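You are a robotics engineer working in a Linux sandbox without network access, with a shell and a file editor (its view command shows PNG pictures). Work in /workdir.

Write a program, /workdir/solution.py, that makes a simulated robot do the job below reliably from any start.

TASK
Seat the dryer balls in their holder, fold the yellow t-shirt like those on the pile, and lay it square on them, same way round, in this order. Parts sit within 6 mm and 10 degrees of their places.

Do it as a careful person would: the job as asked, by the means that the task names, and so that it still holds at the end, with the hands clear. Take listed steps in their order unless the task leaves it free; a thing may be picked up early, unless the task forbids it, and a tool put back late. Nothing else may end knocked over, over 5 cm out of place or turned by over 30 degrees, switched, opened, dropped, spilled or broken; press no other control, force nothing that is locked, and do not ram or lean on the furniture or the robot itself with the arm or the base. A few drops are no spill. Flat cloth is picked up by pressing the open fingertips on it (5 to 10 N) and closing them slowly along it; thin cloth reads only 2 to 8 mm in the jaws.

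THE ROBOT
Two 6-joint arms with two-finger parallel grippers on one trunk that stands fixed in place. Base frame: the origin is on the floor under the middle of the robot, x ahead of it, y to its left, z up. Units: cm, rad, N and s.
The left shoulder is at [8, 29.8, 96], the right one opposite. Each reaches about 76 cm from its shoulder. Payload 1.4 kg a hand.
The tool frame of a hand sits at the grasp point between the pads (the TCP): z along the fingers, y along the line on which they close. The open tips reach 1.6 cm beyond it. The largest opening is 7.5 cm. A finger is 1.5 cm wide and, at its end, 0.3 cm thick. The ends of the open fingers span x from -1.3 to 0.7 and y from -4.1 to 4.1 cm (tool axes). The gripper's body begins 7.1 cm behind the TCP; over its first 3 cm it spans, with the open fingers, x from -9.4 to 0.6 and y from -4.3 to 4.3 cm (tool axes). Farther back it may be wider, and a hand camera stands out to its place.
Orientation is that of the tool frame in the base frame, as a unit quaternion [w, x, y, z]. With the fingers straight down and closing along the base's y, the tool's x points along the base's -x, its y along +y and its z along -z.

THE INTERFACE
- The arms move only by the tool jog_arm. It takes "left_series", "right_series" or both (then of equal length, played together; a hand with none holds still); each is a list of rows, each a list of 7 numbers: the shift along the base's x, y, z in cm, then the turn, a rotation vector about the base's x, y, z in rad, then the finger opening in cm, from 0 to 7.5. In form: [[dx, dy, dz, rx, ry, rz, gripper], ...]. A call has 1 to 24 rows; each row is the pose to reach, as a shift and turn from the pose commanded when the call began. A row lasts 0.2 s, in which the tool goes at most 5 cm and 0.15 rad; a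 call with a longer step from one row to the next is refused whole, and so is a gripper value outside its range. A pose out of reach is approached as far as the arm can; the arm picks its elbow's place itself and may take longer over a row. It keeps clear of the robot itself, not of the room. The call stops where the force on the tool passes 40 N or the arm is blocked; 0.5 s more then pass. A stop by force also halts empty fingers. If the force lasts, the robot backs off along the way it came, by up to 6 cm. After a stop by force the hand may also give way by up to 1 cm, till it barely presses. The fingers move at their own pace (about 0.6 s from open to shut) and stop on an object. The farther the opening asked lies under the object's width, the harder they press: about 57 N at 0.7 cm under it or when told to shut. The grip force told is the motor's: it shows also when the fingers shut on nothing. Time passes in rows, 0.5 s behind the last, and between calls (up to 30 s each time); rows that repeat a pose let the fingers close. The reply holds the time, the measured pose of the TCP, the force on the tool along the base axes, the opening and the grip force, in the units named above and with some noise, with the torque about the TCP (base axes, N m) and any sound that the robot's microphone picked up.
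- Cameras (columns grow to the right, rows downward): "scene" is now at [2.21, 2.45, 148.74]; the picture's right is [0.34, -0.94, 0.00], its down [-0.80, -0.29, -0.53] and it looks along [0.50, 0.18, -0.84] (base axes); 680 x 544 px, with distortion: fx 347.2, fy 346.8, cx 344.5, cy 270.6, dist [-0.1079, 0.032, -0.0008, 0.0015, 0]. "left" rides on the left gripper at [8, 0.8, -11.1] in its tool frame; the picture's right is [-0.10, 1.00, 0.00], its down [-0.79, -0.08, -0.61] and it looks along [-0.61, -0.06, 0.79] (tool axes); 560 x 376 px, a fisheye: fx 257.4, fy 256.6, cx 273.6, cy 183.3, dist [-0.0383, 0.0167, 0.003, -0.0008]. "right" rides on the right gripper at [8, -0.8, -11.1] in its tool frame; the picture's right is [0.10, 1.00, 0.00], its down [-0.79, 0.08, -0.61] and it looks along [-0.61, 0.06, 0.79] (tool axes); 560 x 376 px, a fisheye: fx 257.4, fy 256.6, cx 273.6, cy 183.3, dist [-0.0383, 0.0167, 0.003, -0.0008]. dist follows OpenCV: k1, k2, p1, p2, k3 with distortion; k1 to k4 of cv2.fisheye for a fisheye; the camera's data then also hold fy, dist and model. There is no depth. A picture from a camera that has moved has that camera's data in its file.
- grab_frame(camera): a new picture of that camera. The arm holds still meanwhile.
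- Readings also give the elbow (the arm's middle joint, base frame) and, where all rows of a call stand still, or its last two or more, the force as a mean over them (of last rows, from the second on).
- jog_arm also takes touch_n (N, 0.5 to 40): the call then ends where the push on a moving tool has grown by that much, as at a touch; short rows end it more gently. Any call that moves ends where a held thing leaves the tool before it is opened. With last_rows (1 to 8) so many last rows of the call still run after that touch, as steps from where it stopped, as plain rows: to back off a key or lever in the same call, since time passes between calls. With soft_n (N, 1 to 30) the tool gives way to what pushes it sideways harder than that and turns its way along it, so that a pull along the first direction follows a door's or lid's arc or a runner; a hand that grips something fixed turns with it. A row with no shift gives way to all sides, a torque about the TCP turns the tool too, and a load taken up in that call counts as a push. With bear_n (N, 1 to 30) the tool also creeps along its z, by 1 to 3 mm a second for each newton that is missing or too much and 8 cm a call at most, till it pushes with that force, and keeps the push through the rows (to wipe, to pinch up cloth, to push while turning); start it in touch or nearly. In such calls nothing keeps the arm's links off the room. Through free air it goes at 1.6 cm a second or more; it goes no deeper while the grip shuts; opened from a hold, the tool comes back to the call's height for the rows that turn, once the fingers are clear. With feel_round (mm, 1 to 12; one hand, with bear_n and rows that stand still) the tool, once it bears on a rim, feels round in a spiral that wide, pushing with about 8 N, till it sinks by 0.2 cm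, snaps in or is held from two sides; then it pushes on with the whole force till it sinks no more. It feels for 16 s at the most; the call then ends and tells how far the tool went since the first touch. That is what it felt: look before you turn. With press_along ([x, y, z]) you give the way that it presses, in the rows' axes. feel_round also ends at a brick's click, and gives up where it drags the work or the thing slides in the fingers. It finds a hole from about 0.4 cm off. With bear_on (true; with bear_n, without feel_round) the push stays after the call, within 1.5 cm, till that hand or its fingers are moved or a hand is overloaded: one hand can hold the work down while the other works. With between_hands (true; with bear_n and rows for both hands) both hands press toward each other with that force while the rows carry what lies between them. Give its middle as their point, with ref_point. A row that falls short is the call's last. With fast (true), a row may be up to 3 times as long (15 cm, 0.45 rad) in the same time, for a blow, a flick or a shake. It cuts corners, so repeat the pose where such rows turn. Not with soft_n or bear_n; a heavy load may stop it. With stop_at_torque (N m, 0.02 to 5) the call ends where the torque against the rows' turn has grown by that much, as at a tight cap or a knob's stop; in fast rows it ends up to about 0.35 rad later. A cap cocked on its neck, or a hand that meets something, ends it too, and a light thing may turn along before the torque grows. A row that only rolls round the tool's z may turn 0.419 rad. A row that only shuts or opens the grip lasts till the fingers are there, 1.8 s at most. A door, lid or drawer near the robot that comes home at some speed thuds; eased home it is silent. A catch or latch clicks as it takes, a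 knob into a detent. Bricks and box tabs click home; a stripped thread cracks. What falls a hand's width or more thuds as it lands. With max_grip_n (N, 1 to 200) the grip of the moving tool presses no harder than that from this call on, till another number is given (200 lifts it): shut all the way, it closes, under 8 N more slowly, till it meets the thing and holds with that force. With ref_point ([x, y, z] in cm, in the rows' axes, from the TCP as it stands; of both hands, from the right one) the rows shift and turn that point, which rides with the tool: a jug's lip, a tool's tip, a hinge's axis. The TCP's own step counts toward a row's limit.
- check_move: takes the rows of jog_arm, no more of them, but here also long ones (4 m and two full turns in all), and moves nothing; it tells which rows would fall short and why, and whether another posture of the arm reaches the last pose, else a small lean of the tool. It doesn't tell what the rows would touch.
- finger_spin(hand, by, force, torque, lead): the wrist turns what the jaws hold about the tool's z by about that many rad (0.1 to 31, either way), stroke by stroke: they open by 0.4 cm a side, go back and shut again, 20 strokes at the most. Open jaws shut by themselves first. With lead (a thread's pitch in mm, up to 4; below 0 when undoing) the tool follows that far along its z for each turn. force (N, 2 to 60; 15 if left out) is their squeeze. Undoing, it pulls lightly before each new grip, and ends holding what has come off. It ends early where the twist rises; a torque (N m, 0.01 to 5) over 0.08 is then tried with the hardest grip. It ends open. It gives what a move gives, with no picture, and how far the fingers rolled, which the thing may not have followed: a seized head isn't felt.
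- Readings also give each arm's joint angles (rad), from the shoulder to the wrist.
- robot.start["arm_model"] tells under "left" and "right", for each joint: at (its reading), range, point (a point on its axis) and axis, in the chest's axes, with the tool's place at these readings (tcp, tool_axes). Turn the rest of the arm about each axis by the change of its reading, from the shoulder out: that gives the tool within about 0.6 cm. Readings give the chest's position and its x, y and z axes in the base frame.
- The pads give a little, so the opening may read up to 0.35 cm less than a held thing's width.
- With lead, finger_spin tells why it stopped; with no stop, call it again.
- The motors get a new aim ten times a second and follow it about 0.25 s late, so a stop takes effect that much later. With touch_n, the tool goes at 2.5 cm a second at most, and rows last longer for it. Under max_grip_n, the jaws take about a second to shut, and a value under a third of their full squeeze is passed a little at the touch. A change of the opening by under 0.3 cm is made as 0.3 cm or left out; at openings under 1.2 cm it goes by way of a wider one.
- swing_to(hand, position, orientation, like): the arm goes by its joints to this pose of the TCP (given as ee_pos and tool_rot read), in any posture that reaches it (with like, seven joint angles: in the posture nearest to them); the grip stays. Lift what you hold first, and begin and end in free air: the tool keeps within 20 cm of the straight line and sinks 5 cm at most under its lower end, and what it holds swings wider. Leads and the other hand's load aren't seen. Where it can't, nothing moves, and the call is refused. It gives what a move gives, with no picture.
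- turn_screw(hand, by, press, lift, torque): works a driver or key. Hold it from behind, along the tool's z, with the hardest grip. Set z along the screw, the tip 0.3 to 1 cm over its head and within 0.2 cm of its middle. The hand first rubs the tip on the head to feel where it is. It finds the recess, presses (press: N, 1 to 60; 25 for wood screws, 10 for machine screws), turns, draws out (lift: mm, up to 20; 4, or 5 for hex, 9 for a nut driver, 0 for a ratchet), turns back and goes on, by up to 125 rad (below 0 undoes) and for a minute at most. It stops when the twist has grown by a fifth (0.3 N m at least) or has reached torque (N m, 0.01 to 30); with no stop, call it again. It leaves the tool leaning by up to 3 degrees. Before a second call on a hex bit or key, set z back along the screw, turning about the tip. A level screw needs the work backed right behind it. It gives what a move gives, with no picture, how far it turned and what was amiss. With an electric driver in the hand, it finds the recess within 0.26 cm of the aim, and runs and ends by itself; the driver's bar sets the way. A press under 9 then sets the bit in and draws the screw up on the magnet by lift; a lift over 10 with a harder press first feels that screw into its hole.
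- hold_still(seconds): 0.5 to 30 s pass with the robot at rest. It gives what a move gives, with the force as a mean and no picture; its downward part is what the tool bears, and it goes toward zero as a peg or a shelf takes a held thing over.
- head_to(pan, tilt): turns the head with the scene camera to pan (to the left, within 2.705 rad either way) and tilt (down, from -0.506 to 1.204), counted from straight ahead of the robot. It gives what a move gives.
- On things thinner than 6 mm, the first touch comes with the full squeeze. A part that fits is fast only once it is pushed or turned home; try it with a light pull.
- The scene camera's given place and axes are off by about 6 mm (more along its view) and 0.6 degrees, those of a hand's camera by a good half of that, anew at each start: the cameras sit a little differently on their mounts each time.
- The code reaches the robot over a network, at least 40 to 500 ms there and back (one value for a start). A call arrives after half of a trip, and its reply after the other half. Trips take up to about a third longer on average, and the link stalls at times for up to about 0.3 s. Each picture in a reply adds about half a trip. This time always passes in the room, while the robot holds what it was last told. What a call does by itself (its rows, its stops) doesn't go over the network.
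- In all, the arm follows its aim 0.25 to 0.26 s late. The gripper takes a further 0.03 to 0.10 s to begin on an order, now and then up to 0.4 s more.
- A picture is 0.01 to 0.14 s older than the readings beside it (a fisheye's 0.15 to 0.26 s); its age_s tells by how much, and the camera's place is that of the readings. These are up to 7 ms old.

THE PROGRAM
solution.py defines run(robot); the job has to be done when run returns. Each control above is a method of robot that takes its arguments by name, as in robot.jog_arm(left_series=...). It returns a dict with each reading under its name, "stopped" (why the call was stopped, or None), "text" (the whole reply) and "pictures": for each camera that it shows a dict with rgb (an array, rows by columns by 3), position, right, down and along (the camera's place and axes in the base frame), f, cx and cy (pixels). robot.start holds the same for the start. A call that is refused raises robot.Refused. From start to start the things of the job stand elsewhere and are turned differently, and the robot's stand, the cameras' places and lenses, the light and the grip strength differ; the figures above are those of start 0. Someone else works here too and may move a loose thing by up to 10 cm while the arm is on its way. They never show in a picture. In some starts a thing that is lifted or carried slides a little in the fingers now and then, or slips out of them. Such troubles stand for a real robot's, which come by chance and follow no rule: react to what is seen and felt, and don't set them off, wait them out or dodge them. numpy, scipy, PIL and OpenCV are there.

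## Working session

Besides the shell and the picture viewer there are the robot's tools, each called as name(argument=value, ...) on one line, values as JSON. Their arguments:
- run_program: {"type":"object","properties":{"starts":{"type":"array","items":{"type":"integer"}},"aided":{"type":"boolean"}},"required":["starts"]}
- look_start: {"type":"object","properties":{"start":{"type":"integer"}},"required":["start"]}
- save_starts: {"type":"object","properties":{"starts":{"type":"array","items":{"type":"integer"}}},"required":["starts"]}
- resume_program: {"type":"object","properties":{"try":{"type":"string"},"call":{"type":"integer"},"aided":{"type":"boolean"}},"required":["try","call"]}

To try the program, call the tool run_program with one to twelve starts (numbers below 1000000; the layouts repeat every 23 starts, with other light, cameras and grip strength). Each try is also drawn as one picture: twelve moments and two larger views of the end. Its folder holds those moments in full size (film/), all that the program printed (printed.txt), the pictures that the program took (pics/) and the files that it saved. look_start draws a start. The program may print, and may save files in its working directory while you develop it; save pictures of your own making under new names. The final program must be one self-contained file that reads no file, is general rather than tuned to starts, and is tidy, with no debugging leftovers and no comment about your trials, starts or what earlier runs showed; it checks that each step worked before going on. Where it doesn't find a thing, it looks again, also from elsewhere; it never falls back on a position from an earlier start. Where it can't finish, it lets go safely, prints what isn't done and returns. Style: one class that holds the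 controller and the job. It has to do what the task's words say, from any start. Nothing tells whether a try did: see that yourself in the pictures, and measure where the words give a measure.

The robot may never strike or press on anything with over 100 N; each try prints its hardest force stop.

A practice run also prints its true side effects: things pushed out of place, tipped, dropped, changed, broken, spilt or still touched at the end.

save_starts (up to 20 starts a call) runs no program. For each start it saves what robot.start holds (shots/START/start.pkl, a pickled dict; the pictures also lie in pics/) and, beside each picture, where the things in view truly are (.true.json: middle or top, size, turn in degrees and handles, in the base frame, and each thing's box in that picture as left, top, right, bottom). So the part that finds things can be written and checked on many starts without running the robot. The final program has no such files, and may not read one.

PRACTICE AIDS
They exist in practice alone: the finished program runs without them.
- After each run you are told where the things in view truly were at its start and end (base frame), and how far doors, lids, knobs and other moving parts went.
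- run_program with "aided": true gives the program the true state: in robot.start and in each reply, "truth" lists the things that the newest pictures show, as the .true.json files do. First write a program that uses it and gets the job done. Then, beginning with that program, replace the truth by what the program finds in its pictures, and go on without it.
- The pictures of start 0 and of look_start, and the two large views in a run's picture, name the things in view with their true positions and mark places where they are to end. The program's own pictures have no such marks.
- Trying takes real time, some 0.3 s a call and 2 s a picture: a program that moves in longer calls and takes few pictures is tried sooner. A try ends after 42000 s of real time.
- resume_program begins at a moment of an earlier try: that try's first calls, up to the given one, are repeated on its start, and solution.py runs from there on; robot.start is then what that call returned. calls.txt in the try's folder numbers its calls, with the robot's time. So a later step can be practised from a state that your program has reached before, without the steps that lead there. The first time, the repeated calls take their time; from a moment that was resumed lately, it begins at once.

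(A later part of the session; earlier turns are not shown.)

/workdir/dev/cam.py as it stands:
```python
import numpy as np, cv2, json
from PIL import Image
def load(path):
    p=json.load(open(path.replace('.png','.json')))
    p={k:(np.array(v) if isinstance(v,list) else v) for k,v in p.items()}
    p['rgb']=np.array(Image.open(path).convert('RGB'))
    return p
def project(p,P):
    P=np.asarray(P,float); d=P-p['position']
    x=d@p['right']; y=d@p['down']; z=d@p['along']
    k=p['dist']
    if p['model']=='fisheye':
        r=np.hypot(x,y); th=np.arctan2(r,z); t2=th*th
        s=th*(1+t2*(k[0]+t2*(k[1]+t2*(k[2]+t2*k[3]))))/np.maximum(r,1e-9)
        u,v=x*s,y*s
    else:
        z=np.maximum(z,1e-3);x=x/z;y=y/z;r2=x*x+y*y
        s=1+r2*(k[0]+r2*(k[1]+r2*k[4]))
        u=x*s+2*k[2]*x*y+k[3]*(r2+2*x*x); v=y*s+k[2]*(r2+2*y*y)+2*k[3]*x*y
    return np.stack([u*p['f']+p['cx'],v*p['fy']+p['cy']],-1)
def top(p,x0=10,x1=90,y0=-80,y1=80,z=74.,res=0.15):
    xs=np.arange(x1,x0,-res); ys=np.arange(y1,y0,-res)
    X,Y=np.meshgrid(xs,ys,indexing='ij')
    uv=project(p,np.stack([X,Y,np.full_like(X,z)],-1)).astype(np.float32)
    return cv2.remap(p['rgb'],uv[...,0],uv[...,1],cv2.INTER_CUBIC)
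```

View /tmp/a.png

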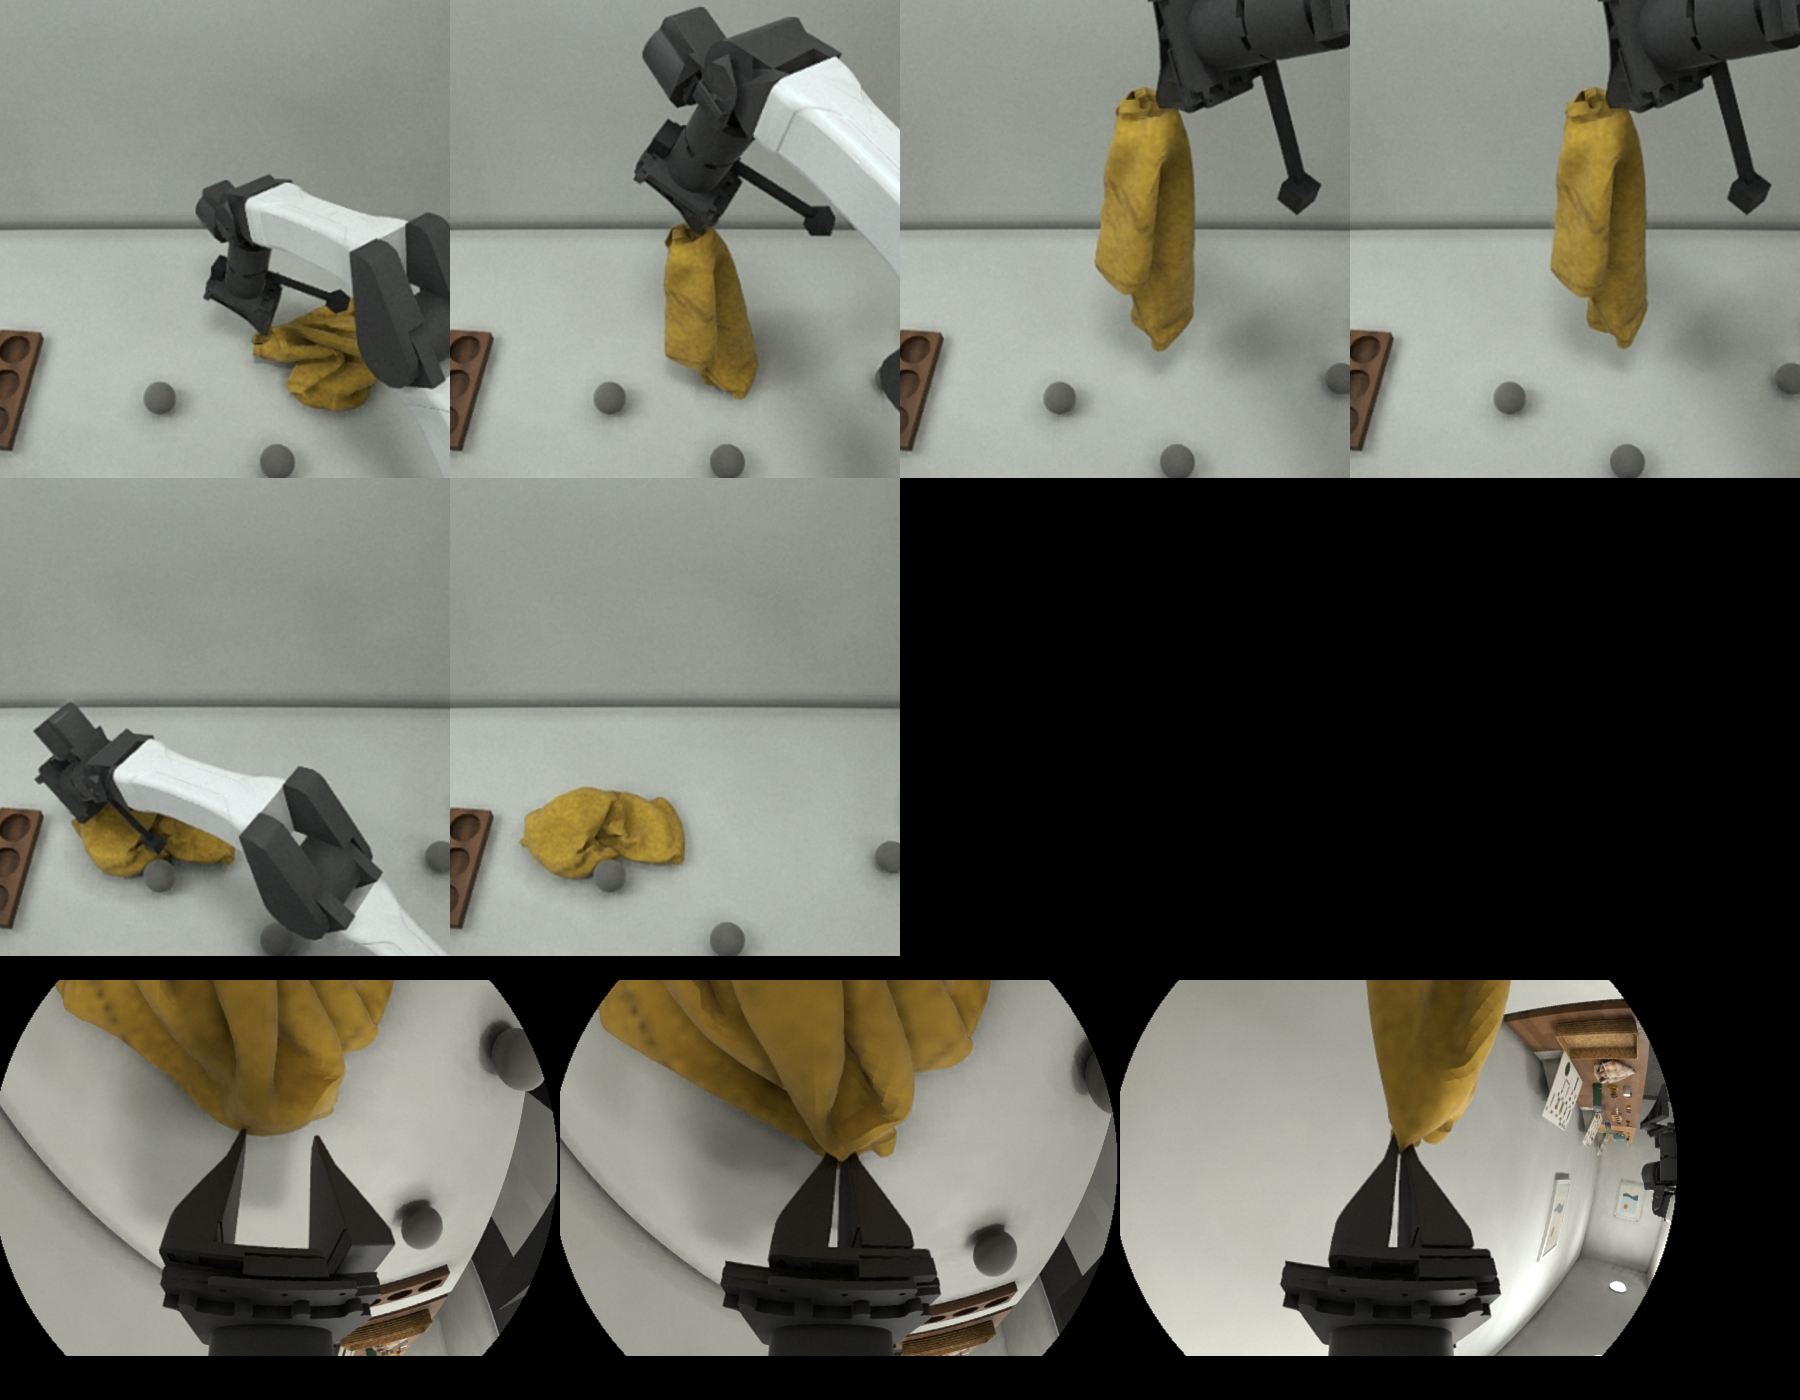

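run_program(starts=[0,1,2,3,4,5,6,8,9,10,11,12], aided=true)

```text
start 0: the program ran to its end; ended at 9 s after 7 calls; force stops 0; side effects: none; picture: runs/006_start0/film.png
truly, at the start (base frame, cm): ball holder middle [43.7, 38.6, 75.0], turned -175.0 degrees; dryer ball middle [56.1, 23.4, 76.3], turned 77.0 degrees; dryer ball middle [56.7, 31.7, 76.3], turned 122.0 degrees; dryer ball middle [39.9, -7.6, 76.3], turned 85.0 degrees; yellow t-shirt middle [54.4, -0.3, 76.4], its own corners (two of the hem, then the upper outer ends) [[53.0, 2.1, 74.2], [49.4, 7.1, 74.3], [51.6, 7.7, 74.4], [59.3, -5.5, 74.1]], the middle of its top edge [56.6, 11.5, 74.2], 26% lying open; folded red t-shirt middle [59.0, -22.0, 77.0], turned -113.0 degrees; folded teal t-shirt middle [58.9, -22.9, 75.0], turned -116.0 degrees
truly, at the end (base frame, cm): ball holder middle [43.7, 38.6, 75.0], turned -175.0 degrees; dryer ball middle [56.1, 23.4, 76.3], turned 77.0 degrees; dryer ball middle [56.7, 31.7, 76.3], turned 122.0 degrees; dryer ball middle [39.9, -7.6, 76.3], turned 85.0 degrees; yellow t-shirt middle [54.4, -0.3, 76.4], its own corners (two of the hem, then the upper outer ends) [[53.0, 2.1, 74.2], [49.4, 7.1, 74.3], [51.6, 7.7, 74.4], [59.3, -5.5, 74.1]], the middle of its top edge [56.6, 11.5, 74.2], 26% lying open
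begin 00:17:17 /workdir/runs/006_start0
  truth [[53.0, 2.1, 74.2], [49.4, 7.1, 74.3], [51.6, 7.7, 74.4], [59.3, -5.5, 74.1]] neck [56.6, 11.5, 74.2] open 0.26 top 81.0 {'centre': [54.4, -0.3, 76.4]}
  truth [[53.0, 2.1, 74.2], [49.4, 7.1, 74.3], [51.6, 7.7, 74.4], [59.3, -5.5, 74.1]] neck [56.6, 11.5, 74.2] open 0.26 top 81.0 {'centre': [54.4, -0.3, 76.4]}
  truth [[53.0, 2.1, 74.2], [49.4, 7.1, 74.3], [51.6, 7.7, 74.4], [59.3, -5.5, 74.1]] neck [56.6, 11.5, 74.2] open 0.26 top 81.0 {'centre': [54.4, -0.3, 76.4]}
end 00:17:35 18.10161805152893

start 1: the program ran to its end; ended at 8 s after 7 calls; force stops 0; side effects: none; picture: runs/006_start1/film.png
truly, at the start (base frame, cm): ball holder middle [52.7, 18.2, 75.0], turned -144.0 degrees; dryer ball middle [51.1, -11.4, 76.3], turned -2.0 degrees; dryer ball middle [35.4, -5.5, 76.3], turned -89.0 degrees; dryer ball middle [41.3, -13.4, 76.3], turned -111.0 degrees; yellow t-shirt middle [52.0, -30.7, 76.4], its own corners (two of the hem, then the upper outer ends) [[49.7, -29.1, 74.2], [44.4, -26.0, 74.3], [46.2, -24.6, 74.4], [58.6, -33.5, 74.1]], the middle of its top edge [49.2, -19.0, 74.2], 26% lying open
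truly, at the end (base frame, cm): ball holder middle [52.7, 18.2, 75.0], turned -144.0 degrees; dryer ball middle [51.1, -11.4, 76.3], turned -2.0 degrees; dryer ball middle [35.4, -5.5, 76.3], turned -89.0 degrees; dryer ball middle [41.3, -13.4, 76.3], turned -111.0 degrees; yellow t-shirt middle [52.0, -30.7, 76.4], its own corners (two of the hem, then the upper outer ends) [[49.7, -29.1, 74.2], [44.4, -26.0, 74.3], [46.2, -24.6, 74.4], [58.6, -33.5, 74.1]], the middle of its top edge [49.2, -19.0, 74.2], 26% lying open; folded red t-shirt middle [49.8, -67.1, 77.0], turned -52.0 degrees; folded teal t-shirt middle [50.4, -67.8, 75.0], turned -55.0 degrees
begin 00:17:16 /workdir/runs/006_start1
  truth [[49.7, -29.1, 74.2], [44.4, -26.0, 74.3], [46.2, -24.6, 74.4], [58.6, -33.5, 74.1]] neck [49.2, -19.0, 74.2] open 0.26 top 81.0 {'centre': [52.0, -30.7, 76.4]}
  truth [[49.7, -29.1, 74.2], [44.4, -26.0, 74.3], [46.2, -24.6, 74.4], [58.6, -33.5, 74.1]] neck [49.2, -19.0, 74.2] open 0.26 top 81.0 {'centre': [52.0, -30.7, 76.4]}
  truth [[49.7, -29.1, 74.2], [44.4, -26.0, 74.3], [46.2, -24.6, 74.4], [58.6, -33.5, 74.1]] neck [49.2, -19.0, 74.2] open 0.26 top 81.0 {'centre': [52.0, -30.7, 76.4]}
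end 00:17:32 15.605591773986816

start 2: the program ran to its end; ended at 7 s after 7 calls; force stops 0; side effects: none; picture: runs/006_start2/film.png
truly, at the start (base frame, cm): ball holder middle [49.6, 23.3, 75.0], turned -36.0 degrees; dryer ball middle [50.0, -5.3, 76.3], turned 62.0 degrees; dryer ball middle [37.8, 4.1, 76.3], turned 170.0 degrees; dryer ball middle [41.6, -15.1, 76.3], turned 166.0 degrees; yellow t-shirt middle [57.6, -24.0, 76.4], its own corners (two of the hem, then the upper outer ends) [[56.2, -21.6, 74.2], [52.6, -16.6, 74.3], [54.8, -16.0, 74.4], [62.5, -29.3, 74.1]], the middle of its top edge [60.0, -12.3, 74.2], 26% lying open
truly, at the end (base frame, cm): ball holder middle [49.6, 23.3, 75.0], turned -36.0 degrees; dryer ball middle [50.0, -5.3, 76.3], turned 62.0 degrees; dryer ball middle [37.8, 4.1, 76.3], turned 170.0 degrees; dryer ball middle [41.6, -15.1, 76.3], turned 166.0 degrees; yellow t-shirt middle [57.6, -24.0, 76.4], its own corners (two of the hem, then the upper outer ends) [[56.2, -21.6, 74.2], [52.6, -16.6, 74.3], [54.8, -16.0, 74.4], [62.5, -29.3, 74.1]], the middle of its top edge [60.0, -12.3, 74.2], 26% lying open
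begin 00:17:17 /workdir/runs/006_start2
  truth [[56.2, -21.6, 74.2], [52.6, -16.6, 74.3], [54.8, -16.0, 74.4], [62.5, -29.3, 74.1]] neck [60.0, -12.3, 74.2] open 0.26 top 81.0 {'centre': [57.6, -24.0, 76.4]}
  truth [[56.2, -21.6, 74.2], [52.6, -16.6, 74.3], [54.8, -16.0, 74.4], [62.5, -29.3, 74.1]] neck [60.0, -12.3, 74.2] open 0.26 top 81.0 {'centre': [57.6, -24.0, 76.4]}
  truth [[56.2, -21.6, 74.2], [52.6, -16.6, 74.3], [54.8, -16.0, 74.4], [62.5, -29.3, 74.1]] neck [60.0, -12.3, 74.2] open 0.26 top 81.0 {'centre': [57.6, -24.0, 76.4]}
end 00:17:33 15.747716188430786

start 3: the program ran to its end; ended at 7 s after 7 calls; force stops 0; side effects: none; picture: runs/006_start3/film.png
truly, at the start (base frame, cm): ball holder middle [53.6, 25.4, 75.0], turned -124.0 degrees; dryer ball middle [59.9, 0.9, 76.3], turned -140.0 degrees; dryer ball middle [50.2, 3.8, 76.3], turned 8.0 degrees; dryer ball middle [45.0, -27.5, 76.3], turned 131.0 degrees; yellow t-shirt middle [52.9, -17.7, 76.4], its own corners (two of the hem, then the upper outer ends) [[51.9, -15.1, 74.2], [49.2, -9.5, 74.3], [51.4, -9.3, 74.4], [56.9, -23.6, 74.1]], the middle of its top edge [57.1, -6.4, 74.2], 26% lying open
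truly, at the end (base frame, cm): ball holder middle [53.6, 25.4, 75.0], turned -124.0 degrees; dryer ball middle [59.9, 0.9, 76.3], turned -140.0 degrees; dryer ball middle [50.2, 3.8, 76.3], turned 8.0 degrees; dryer ball middle [45.0, -27.5, 76.3], turned 131.0 degrees; yellow t-shirt middle [52.9, -17.7, 76.4], its own corners (two of the hem, then the upper outer ends) [[51.9, -15.1, 74.2], [49.2, -9.5, 74.3], [51.4, -9.3, 74.4], [56.9, -23.6, 74.1]], the middle of its top edge [57.1, -6.4, 74.2], 26% lying open; folded red t-shirt middle [51.2, -54.6, 77.0], turned -96.0 degrees; folded teal t-shirt middle [51.6, -55.4, 75.0], turned -99.0 degrees
begin 00:16:47 /workdir/runs/006_start3
  truth [[51.9, -15.1, 74.2], [49.2, -9.5, 74.3], [51.4, -9.3, 74.4], [56.9, -23.6, 74.1]] neck [57.1, -6.4, 74.2] open 0.26 top 81.0 {'centre': [52.9, -17.7, 76.4]}
  truth [[51.9, -15.1, 74.2], [49.2, -9.5, 74.3], [51.4, -9.3, 74.4], [56.9, -23.6, 74.1]] neck [57.1, -6.4, 74.2] open 0.26 top 81.0 {'centre': [52.9, -17.7, 76.4]}
  truth [[51.9, -15.1, 74.2], [49.2, -9.5, 74.3], [51.4, -9.3, 74.4], [56.9, -23.6, 74.1]] neck [57.1, -6.4, 74.2] open 0.26 top 81.0 {'centre': [52.9, -17.7, 76.4]}
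end 00:17:03 16.426714420318604

start 4: the program ran to its end; ended at 8 s after 7 calls; force stops 0; side effects: none; picture: runs/006_start4/film.png
truly, at the start (base frame, cm): ball holder middle [47.6, 15.2, 75.0], turned 102.0 degrees; dryer ball middle [42.4, 30.0, 76.3], turned -83.0 degrees; dryer ball middle [28.1, -3.8, 76.3], turned 72.0 degrees; dryer ball middle [45.6, -28.6, 76.3], turned 142.0 degrees; yellow t-shirt middle [42.8, -9.7, 76.4], its own corners (two of the hem, then the upper outer ends) [[41.2, -7.5, 74.2], [37.0, -2.9, 74.3], [39.2, -2.0, 74.4], [48.3, -14.3, 74.1]], the middle of its top edge [43.8, 2.3, 74.2], 26% lying open
truly, at the end (base frame, cm): ball holder middle [47.6, 15.2, 75.0], turned 102.0 degrees; dryer ball middle [42.4, 30.0, 76.3], turned -83.0 degrees; dryer ball middle [28.1, -3.8, 76.3], turned 72.0 degrees; dryer ball middle [45.6, -28.6, 76.3], turned 142.0 degrees; yellow t-shirt middle [42.8, -9.7, 76.4], its own corners (two of the hem, then the upper outer ends) [[41.2, -7.5, 74.2], [37.0, -2.9, 74.3], [39.2, -2.0, 74.4], [48.3, -14.3, 74.1]], the middle of its top edge [43.8, 2.3, 74.2], 26% lying open; folded red t-shirt middle [49.4, -55.9, 77.0], turned -53.0 degrees; folded teal t-shirt middle [50.0, -56.5, 75.0], turned -56.0 degrees
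begin 00:16:45 /workdir/runs/006_start4
  truth [[41.2, -7.5, 74.2], [37.0, -2.9, 74.3], [39.2, -2.0, 74.4], [48.3, -14.3, 74.1]] neck [43.8, 2.3, 74.2] open 0.26 top 81.0 {'centre': [42.8, -9.7, 76.4]}
  truth [[41.2, -7.5, 74.2], [37.0, -2.9, 74.3], [39.2, -2.0, 74.4], [48.3, -14.3, 74.1]] neck [43.8, 2.3, 74.2] open 0.26 top 81.0 {'centre': [42.8, -9.7, 76.4]}
  truth [[41.2, -7.5, 74.2], [37.0, -2.9, 74.3], [39.2, -2.0, 74.4], [48.3, -14.3, 74.1]] neck [43.8, 2.3, 74.2] open 0.26 top 81.0 {'centre': [42.8, -9.7, 76.4]}
end 00:17:01 16.134207487106323

start 5: the program ran to its end; ended at 10 s after 7 calls; force stops 0; side effects: none; picture: runs/006_start5/film.png
truly, at the start (base frame, cm): ball holder middle [57.2, 24.7, 75.0], turned 96.0 degrees; dryer ball middle [46.7, 12.0, 76.3], turned -124.0 degrees; dryer ball middle [53.5, 2.8, 76.3], turned -140.0 degrees; dryer ball middle [36.4, -16.6, 76.3], turned 177.0 degrees; yellow t-shirt middle [56.3, -19.5, 76.4], its own corners (two of the hem, then the upper outer ends) [[54.3, -17.6, 74.2], [49.4, -13.8, 74.3], [51.4, -12.6, 74.4], [62.5, -23.2, 74.1]], the middle of its top edge [55.2, -7.6, 74.2], 26% lying open
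truly, at the end (base frame, cm): ball holder middle [57.2, 24.7, 75.0], turned 96.0 degrees; dryer ball middle [46.7, 12.0, 76.3], turned -124.0 degrees; dryer ball middle [53.5, 2.8, 76.3], turned -140.0 degrees; dryer ball middle [36.4, -16.6, 76.3], turned 177.0 degrees; yellow t-shirt middle [56.3, -19.5, 76.4], its own corners (two of the hem, then the upper outer ends) [[54.3, -17.6, 74.2], [49.4, -13.8, 74.3], [51.4, -12.6, 74.4], [62.5, -23.2, 74.1]], the middle of its top edge [55.2, -7.6, 74.2], 26% lying open
begin 00:16:49 /workdir/runs/006_start5
  truth [[54.3, -17.6, 74.2], [49.4, -13.8, 74.3], [51.4, -12.6, 74.4], [62.5, -23.2, 74.1]] neck [55.2, -7.6, 74.2] open 0.26 top 81.0 {'centre': [56.3, -19.5, 76.4]}
  truth [[54.3, -17.6, 74.2], [49.4, -13.8, 74.3], [51.4, -12.6, 74.4], [62.5, -23.2, 74.1]] neck [55.2, -7.6, 74.2] open 0.26 top 81.0 {'centre': [56.3, -19.5, 76.4]}
  truth [[54.3, -17.6, 74.2], [49.4, -13.8, 74.3], [51.4, -12.6, 74.4], [62.5, -23.2, 74.1]] neck [55.2, -7.6, 74.2] open 0.26 top 81.0 {'centre': [56.3, -19.5, 76.4]}
end 00:17:10 21.621888875961304

start 6: the program ran to its end; ended at 9 s after 7 calls; force stops 0; side effects: none; picture: runs/006_start6/film.png
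truly, at the start (base frame, cm): ball holder middle [43.5, 30.4, 75.0], turned -22.0 degrees; dryer ball middle [53.6, 14.6, 76.3], turned -42.0 degrees; dryer ball middle [37.3, 13.4, 76.3], turned -91.0 degrees; dryer ball middle [43.4, -32.1, 76.3], turned -60.0 degrees; yellow t-shirt middle [49.7, -7.2, 76.4], its own corners (two of the hem, then the upper outer ends) [[47.6, -5.4, 74.2], [42.7, -1.7, 74.3], [44.6, -0.4, 74.4], [56.0, -10.8, 74.1]], the middle of its top edge [48.4, 4.7, 74.2], 26% lying open
truly, at the end (base frame, cm): ball holder middle [43.5, 30.4, 75.0], turned -22.0 degrees; dryer ball middle [53.6, 14.6, 76.3], turned -42.0 degrees; dryer ball middle [37.3, 13.4, 76.3], turned -91.0 degrees; dryer ball middle [43.4, -32.1, 76.3], turned -60.0 degrees; yellow t-shirt middle [49.7, -7.2, 76.4], its own corners (two of the hem, then the upper outer ends) [[47.6, -5.4, 74.2], [42.7, -1.7, 74.3], [44.6, -0.4, 74.4], [56.0, -10.8, 74.1]], the middle of its top edge [48.4, 4.7, 74.2], 26% lying open; folded red t-shirt middle [54.7, -49.9, 77.0], turned -80.0 degrees; folded teal t-shirt middle [55.5, -50.1, 75.0], turned -83.0 degrees
begin 00:17:16 /workdir/runs/006_start6
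  truth [[47.6, -5.4, 74.2], [42.7, -1.7, 74.3], [44.6, -0.4, 74.4], [56.0, -10.8, 74.1]] neck [48.4, 4.7, 74.2] open 0.26 top 81.0 {'centre': [49.7, -7.2, 76.4]}
  truth [[47.6, -5.4, 74.2], [42.7, -1.7, 74.3], [44.6, -0.4, 74.4], [56.0, -10.8, 74.1]] neck [48.4, 4.7, 74.2] open 0.26 top 81.0 {'centre': [49.7, -7.2, 76.4]}
  truth [[47.6, -5.4, 74.2], [42.7, -1.7, 74.3], [44.6, -0.4, 74.4], [56.0, -10.8, 74.1]] neck [48.4, 4.7, 74.2] open 0.26 top 81.0 {'centre': [49.7, -7.2, 76.4]}
end 00:17:34 17.542916536331177

start 8: the program ran to its end; ended at 9 s after 7 calls; force stops 0; side effects: none; picture: runs/006_start8/film.png
truly, at the start (base frame, cm): ball holder middle [37.1, 14.8, 75.0], turned 179.0 degrees; dryer ball middle [55.8, 8.0, 76.3], turned -152.0 degrees; dryer ball middle [33.5, -13.9, 76.3], turned -160.0 degrees; dryer ball middle [34.8, -27.2, 76.3], turned 71.0 degrees; yellow t-shirt middle [51.3, -34.2, 76.4], its own corners (two of the hem, then the upper outer ends) [[49.9, -31.8, 74.2], [46.3, -26.8, 74.3], [48.5, -26.2, 74.4], [56.2, -39.4, 74.1]], the middle of its top edge [53.5, -22.4, 74.2], 26% lying open
truly, at the end (base frame, cm): ball holder middle [37.1, 14.8, 75.0], turned 179.0 degrees; dryer ball middle [55.8, 8.0, 76.3], turned -152.0 degrees; dryer ball middle [33.5, -13.9, 76.3], turned -160.0 degrees; dryer ball middle [34.8, -27.2, 76.3], turned 71.0 degrees; yellow t-shirt middle [51.3, -34.2, 76.4], its own corners (two of the hem, then the upper outer ends) [[49.9, -31.8, 74.2], [46.3, -26.8, 74.3], [48.5, -26.2, 74.4], [56.2, -39.4, 74.1]], the middle of its top edge [53.5, -22.4, 74.2], 26% lying open; folded red t-shirt middle [41.7, -67.1, 77.0], turned -95.0 degrees; folded teal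 t-shirt middle [42.1, -67.8, 75.0], turned -97.0 degrees
begin 00:17:16 /workdir/runs/006_start8
  truth [[49.9, -31.8, 74.2], [46.3, -26.8, 74.3], [48.5, -26.2, 74.4], [56.2, -39.4, 74.1]] neck [53.5, -22.4, 74.2] open 0.26 top 81.0 {'centre': [51.3, -34.2, 76.4]}
  truth [[49.9, -31.8, 74.2], [46.3, -26.8, 74.3], [48.5, -26.2, 74.4], [56.2, -39.4, 74.1]] neck [53.5, -22.4, 74.2] open 0.26 top 81.0 {'centre': [51.3, -34.2, 76.4]}
  truth [[49.9, -31.8, 74.2], [46.3, -26.8, 74.3], [48.5, -26.2, 74.4], [56.2, -39.4, 74.1]] neck [53.5, -22.4, 74.2] open 0.26 top 81.0 {'centre': [51.3, -34.2, 76.4]}
end 00:17:34 18.468936681747437

start 9: the program ran to its end; ended at 10 s after 7 calls; force stops 0; side effects: none; picture: runs/006_start9/film.png
truly, at the start (base frame, cm): ball holder middle [58.5, 21.0, 75.0], turned 5.0 degrees; dryer ball middle [47.0, 15.9, 76.3], turned 118.0 degrees; dryer ball middle [48.9, 35.6, 76.3], turned 88.0 degrees; dryer ball middle [45.0, 1.5, 76.3], turned 32.0 degrees; yellow t-shirt middle [60.2, -11.7, 76.4], its own corners (two of the hem, then the upper outer ends) [[59.0, -9.2, 74.2], [55.9, -3.9, 74.3], [58.1, -3.5, 74.4], [64.6, -17.4, 74.1]], the middle of its top edge [63.5, -0.2, 74.2], 26% lying open
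truly, at the end (base frame, cm): ball holder middle [58.5, 21.0, 75.0], turned 5.0 degrees; dryer ball middle [47.0, 15.9, 76.3], turned 118.0 degrees; dryer ball middle [48.9, 35.6, 76.3], turned 88.0 degrees; dryer ball middle [45.0, 1.5, 76.3], turned 32.0 degrees; yellow t-shirt middle [60.2, -11.7, 76.4], its own corners (two of the hem, then the upper outer ends) [[59.0, -9.2, 74.2], [55.9, -3.9, 74.3], [58.1, -3.5, 74.4], [64.6, -17.4, 74.1]], the middle of its top edge [63.5, -0.2, 74.2], 26% lying open
begin 00:16:47 /workdir/runs/006_start9
  truth [[59.0, -9.2, 74.2], [55.9, -3.9, 74.3], [58.1, -3.5, 74.4], [64.6, -17.4, 74.1]] neck [63.5, -0.2, 74.2] open 0.26 top 81.0 {'centre': [60.2, -11.7, 76.4]}
  truth [[59.0, -9.2, 74.2], [55.9, -3.9, 74.3], [58.1, -3.5, 74.4], [64.6, -17.4, 74.1]] neck [63.5, -0.2, 74.2] open 0.26 top 81.0 {'centre': [60.2, -11.7, 76.4]}
  truth [[59.0, -9.2, 74.2], [55.9, -3.9, 74.3], [58.1, -3.5, 74.4], [64.6, -17.4, 74.1]] neck [63.5, -0.2, 74.2] open 0.26 top 81.0 {'centre': [60.2, -11.7, 76.4]}
end 00:17:08 20.994352102279663

start 10: the program ran to its end; ended at 9 s after 7 calls; force stops 0; side effects: none; picture: runs/006_start10/film.png
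truly, at the start (base frame, cm): ball holder middle [34.2, 61.7, 75.0], turned 10.0 degrees; dryer ball middle [46.9, 40.7, 76.3], turned 149.0 degrees; dryer ball middle [35.7, 27.8, 76.3], turned 156.0 degrees; dryer ball middle [33.1, 0.3, 76.3], turned 122.0 degrees; yellow t-shirt middle [44.5, 13.8, 76.4], its own corners (two of the hem, then the upper outer ends) [[42.3, 15.5, 74.2], [37.3, 19.1, 74.3], [39.2, 20.4, 74.4], [50.8, 10.4, 74.1]], the middle of its top edge [42.8, 25.6, 74.2], 26% lying open; folded red t-shirt middle [41.8, -24.9, 77.0], turned -106.0 degrees; folded teal t-shirt middle [41.9, -25.7, 75.0], turned -109.0 degrees
truly, at the end (base frame, cm): ball holder middle [34.2, 61.7, 75.0], turned 10.0 degrees; dryer ball middle [46.9, 40.7, 76.3], turned 149.0 degrees; dryer ball middle [35.7, 27.8, 76.3], turned 156.0 degrees; dryer ball middle [33.1, 0.3, 76.3], turned 122.0 degrees; yellow t-shirt middle [44.5, 13.8, 76.4], its own corners (two of the hem, then the upper outer ends) [[42.3, 15.5, 74.2], [37.3, 19.1, 74.3], [39.2, 20.4, 74.4], [50.8, 10.4, 74.1]], the middle of its top edge [42.8, 25.6, 74.2], 26% lying open; folded red t-shirt middle [41.8, -24.9, 77.0], turned -106.0 degrees; folded teal t-shirt middle [41.9, -25.7, 75.0], turned -109.0 degrees
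begin 00:16:46 /workdir/runs/006_start10
stopped: stopped in row 13 (right hand): the arm was blocked (forearm on something outside); the commanded pose is now the measured one
  truth [[42.3, 15.5, 74.2], [37.3, 19.1, 74.3], [39.2, 20.4, 74.4], [50.8, 10.4, 74.1]] neck [42.8, 25.6, 74.2] open 0.26 top 81.0 {'centre': [44.5, 13.8, 76.4]}
  truth [[42.3, 15.5, 74.2], [37.3, 19.1, 74.3], [39.2, 20.4, 74.4], [50.8, 10.4, 74.1]] neck [42.8, 25.6, 74.2] open 0.26 top 81.0 {'centre': [44.5, 13.8, 76.4]}
  truth [[42.3, 15.5, 74.2], [37.3, 19.1, 74.3], [39.2, 20.4, 74.4], [50.8, 10.4, 74.1]] neck [42.8, 25.6, 74.2] open 0.26 top 81.0 {'centre': [44.5, 13.8, 76.4]}
end 00:17:05 19.56778383255005

start 11: the program ran to its end; ended at 8 s after 7 calls; force stops 0; side effects: none; picture: runs/006_start11/film.png
truly, at the start (base frame, cm): ball holder middle [46.2, 25.7, 75.0], turned 48.0 degrees; dryer ball middle [30.3, 7.5, 76.3], turned 116.0 degrees; dryer ball middle [29.5, -3.2, 76.3], turned -178.0 degrees; dryer ball middle [25.2, -26.8, 76.3], turned 162.0 degrees; yellow t-shirt middle [41.0, -22.5, 76.4], its own corners (two of the hem, then the upper outer ends) [[39.3, -20.3, 74.2], [35.1, -15.7, 74.3], [37.2, -14.9, 74.4], [46.5, -27.1, 74.1]], the middle of its top edge [41.8, -10.5, 74.2], 26% lying open; folded red t-shirt middle [38.0, -48.9, 77.0], turned -97.0 degrees; folded teal t-shirt middle [38.4, -49.6, 75.0], turned -100.0 degrees
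truly, at the end (base frame, cm): ball holder middle [46.2, 25.7, 75.0], turned 48.0 degrees; dryer ball middle [30.3, 7.5, 76.3], turned 116.0 degrees; dryer ball middle [29.5, -3.2, 76.3], turned -178.0 degrees; dryer ball middle [25.2, -26.8, 76.3], turned 162.0 degrees; yellow t-shirt middle [41.0, -22.5, 76.4], its own corners (two of the hem, then the upper outer ends) [[39.3, -20.3, 74.2], [35.1, -15.7, 74.3], [37.2, -14.9, 74.4], [46.5, -27.1, 74.1]], the middle of its top edge [41.8, -10.5, 74.2], 26% lying open; folded red t-shirt middle [38.0, -48.9, 77.0], turned -97.0 degrees; folded teal t-shirt middle [38.4, -49.6, 75.0], turned -100.0 degrees
begin 00:17:19 /workdir/runs/006_start11
  truth [[39.3, -20.3, 74.2], [35.1, -15.7, 74.3], [37.2, -14.9, 74.4], [46.5, -27.1, 74.1]] neck [41.8, -10.5, 74.2] open 0.26 top 81.0 {'centre': [41.0, -22.5, 76.4]}
  truth [[39.3, -20.3, 74.2], [35.1, -15.7, 74.3], [37.2, -14.9, 74.4], [46.5, -27.1, 74.1]] neck [41.8, -10.5, 74.2] open 0.26 top 81.0 {'centre': [41.0, -22.5, 76.4]}
  truth [[39.3, -20.3, 74.2], [35.1, -15.7, 74.3], [37.2, -14.9, 74.4], [46.5, -27.1, 74.1]] neck [41.8, -10.5, 74.2] open 0.26 top 81.0 {'centre': [41.0, -22.5, 76.4]}
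end 00:17:35 16.109001874923706

start 12: the program ran to its end; ended at 8 s after 7 calls; force stops 0; side effects: none; picture: runs/006_start12/film.png
truly, at the start (base frame, cm): ball holder middle [46.5, 8.5, 75.0], turned 100.0 degrees; dryer ball middle [33.1, -1.9, 76.3], turned 41.0 degrees; dryer ball middle [40.5, 19.6, 76.3], turned -43.0 degrees; dryer ball middle [35.0, -15.9, 76.3], turned 32.0 degrees; yellow t-shirt middle [48.1, -9.4, 76.4], its own corners (two of the hem, then the upper outer ends) [[46.3, -7.2, 74.2], [42.2, -2.7, 74.3], [44.2, -1.8, 74.4], [53.7, -13.9, 74.1]], the middle of its top edge [48.8, 2.6, 74.2], 26% lying open; folded red t-shirt middle [45.4, -40.3, 77.0], turned -66.0 degrees; folded teal t-shirt middle [46.1, -40.3, 75.0], turned -69.0 degrees
truly, at the end (base frame, cm): ball holder middle [46.5, 8.5, 75.0], turned 100.0 degrees; dryer ball middle [33.1, -1.9, 76.3], turned 41.0 degrees; dryer ball middle [40.5, 19.6, 76.3], turned -43.0 degrees; dryer ball middle [35.0, -15.9, 76.3], turned 32.0 degrees; yellow t-shirt middle [48.1, -9.4, 76.4], its own corners (two of the hem, then the upper outer ends) [[46.3, -7.2, 74.2], [42.2, -2.7, 74.3], [44.2, -1.8, 74.4], [53.7, -13.9, 74.1]], the middle of its top edge [48.8, 2.6, 74.2], 26% lying open; folded red t-shirt middle [45.4, -40.3, 77.0], turned -66.0 degrees; folded teal t-shirt middle [46.1, -40.3, 75.0], turned -69.0 degrees
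begin 00:16:46 /workdir/runs/006_start12
  truth [[46.3, -7.2, 74.2], [42.2, -2.7, 74.3], [44.2, -1.8, 74.4], [53.7, -13.9, 74.1]] neck [48.8, 2.6, 74.2] open 0.26 top 81.0 {'centre': [48.1, -9.4, 76.4]}
  truth [[46.3, -7.2, 74.2], [42.2, -2.7, 74.3], [44.2, -1.8, 74.4], [53.7, -13.9, 74.1]] neck [48.8, 2.6, 74.2] open 0.26 top 81.0 {'centre': [48.1, -9.4, 76.4]}
  truth [[46.3, -7.2, 74.2], [42.2, -2.7, 74.3], [44.2, -1.8, 74.4], [53.7, -13.9, 74.1]] neck [48.8, 2.6, 74.2] open 0.26 top 81.0 {'centre': [48.1, -9.4, 76.4]}
end 00:17:05 18.266780853271484
```

```bash
cd /workdir; grep -h -E "begin|^end" runs/0{06,07,08,09,1*}_*/printed.txt; ls runs
```

```text
begin 00:17:17 /workdir/runs/006_start0
end 00:17:35 18.10161805152893
begin 00:17:16 /workdir/runs/006_start1
end 00:17:32 15.605591773986816
begin 00:16:46 /workdir/runs/006_start10
end 00:17:05 19.56778383255005
begin 00:17:19 /workdir/runs/006_start11
end 00:17:35 16.109001874923706
begin 00:16:46 /workdir/runs/006_start12
end 00:17:05 18.266780853271484
begin 00:17:17 /workdir/runs/006_start2
end 00:17:33 15.747716188430786
begin 00:16:47 /workdir/runs/006_start3
end 00:17:03 16.426714420318604
begin 00:16:45 /workdir/runs/006_start4
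end 00:17:01 16.134207487106323
begin 00:16:49 /workdir/runs/006_start5
end 00:17:10 21.621888875961304
begin 00:17:16 /workdir/runs/006_start6
end 00:17:34 17.542916536331177
begin 00:17:16 /workdir/runs/006_start8
end 00:17:34 18.468936681747437
begin 00:16:47 /workdir/runs/006_start9
end 00:17:08 20.994352102279663
002_start1
004_start7
005_start7
006_start0
006_start1
006_start10
006_start11
006_start12
006_start2
006_start3
006_start4
006_start5
006_start6
006_start8
006_start9grep: runs/007_*/printed.txt: No such file or directory
grep: runs/008_*/printed.txt: No such file or directory
grep: runs/009_*/printed.txt: No such file or directory
grep: runs/01*_*/printed.txt: No such file or directory
```

```bash
cd /workdir; python3 -c "
import json,numpy as np,sys,cv2,glob
sys.path.insert(0,'dev')
from cam import *
W=np.zeros((4*300,3*700,3),np.uint8)
for k,i in enumerate([0,1,2,3,4,5,6,8,9,10,11,12]):
    fs=sorted(glob.glob(f'runs/006_start{i}/pics/*_scene.png'))
    kw=dict(x0=15,x1=90,y0=-95,y1=80,res=0.25)
    im=top(load(fs[1]),**kw); b=top(load(fs[3]),**kw); a=top(load(fs[2]),**kw)
    im[:,500:]=b[:,500:]; im[:,:120]=a[:,:120]
    for x in range(20,90,10):
      for y in range(-90,80,10): cv2.circle(im,(int((80-y)*4),int((90-x)*4)),3 if (y==0 and x==50) else 1,(0,0,255),-1)
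    cv2.putText(im,str(i),(5,20),0,0.7,(255,0,0),2)
    W[(k//3)*300:(k//3+1)*300,(k%3)*700:(k%3+1)*700]=im
Image.fromarray(W).save('/tmp/a.png')
"
```

```text
(no output)
```

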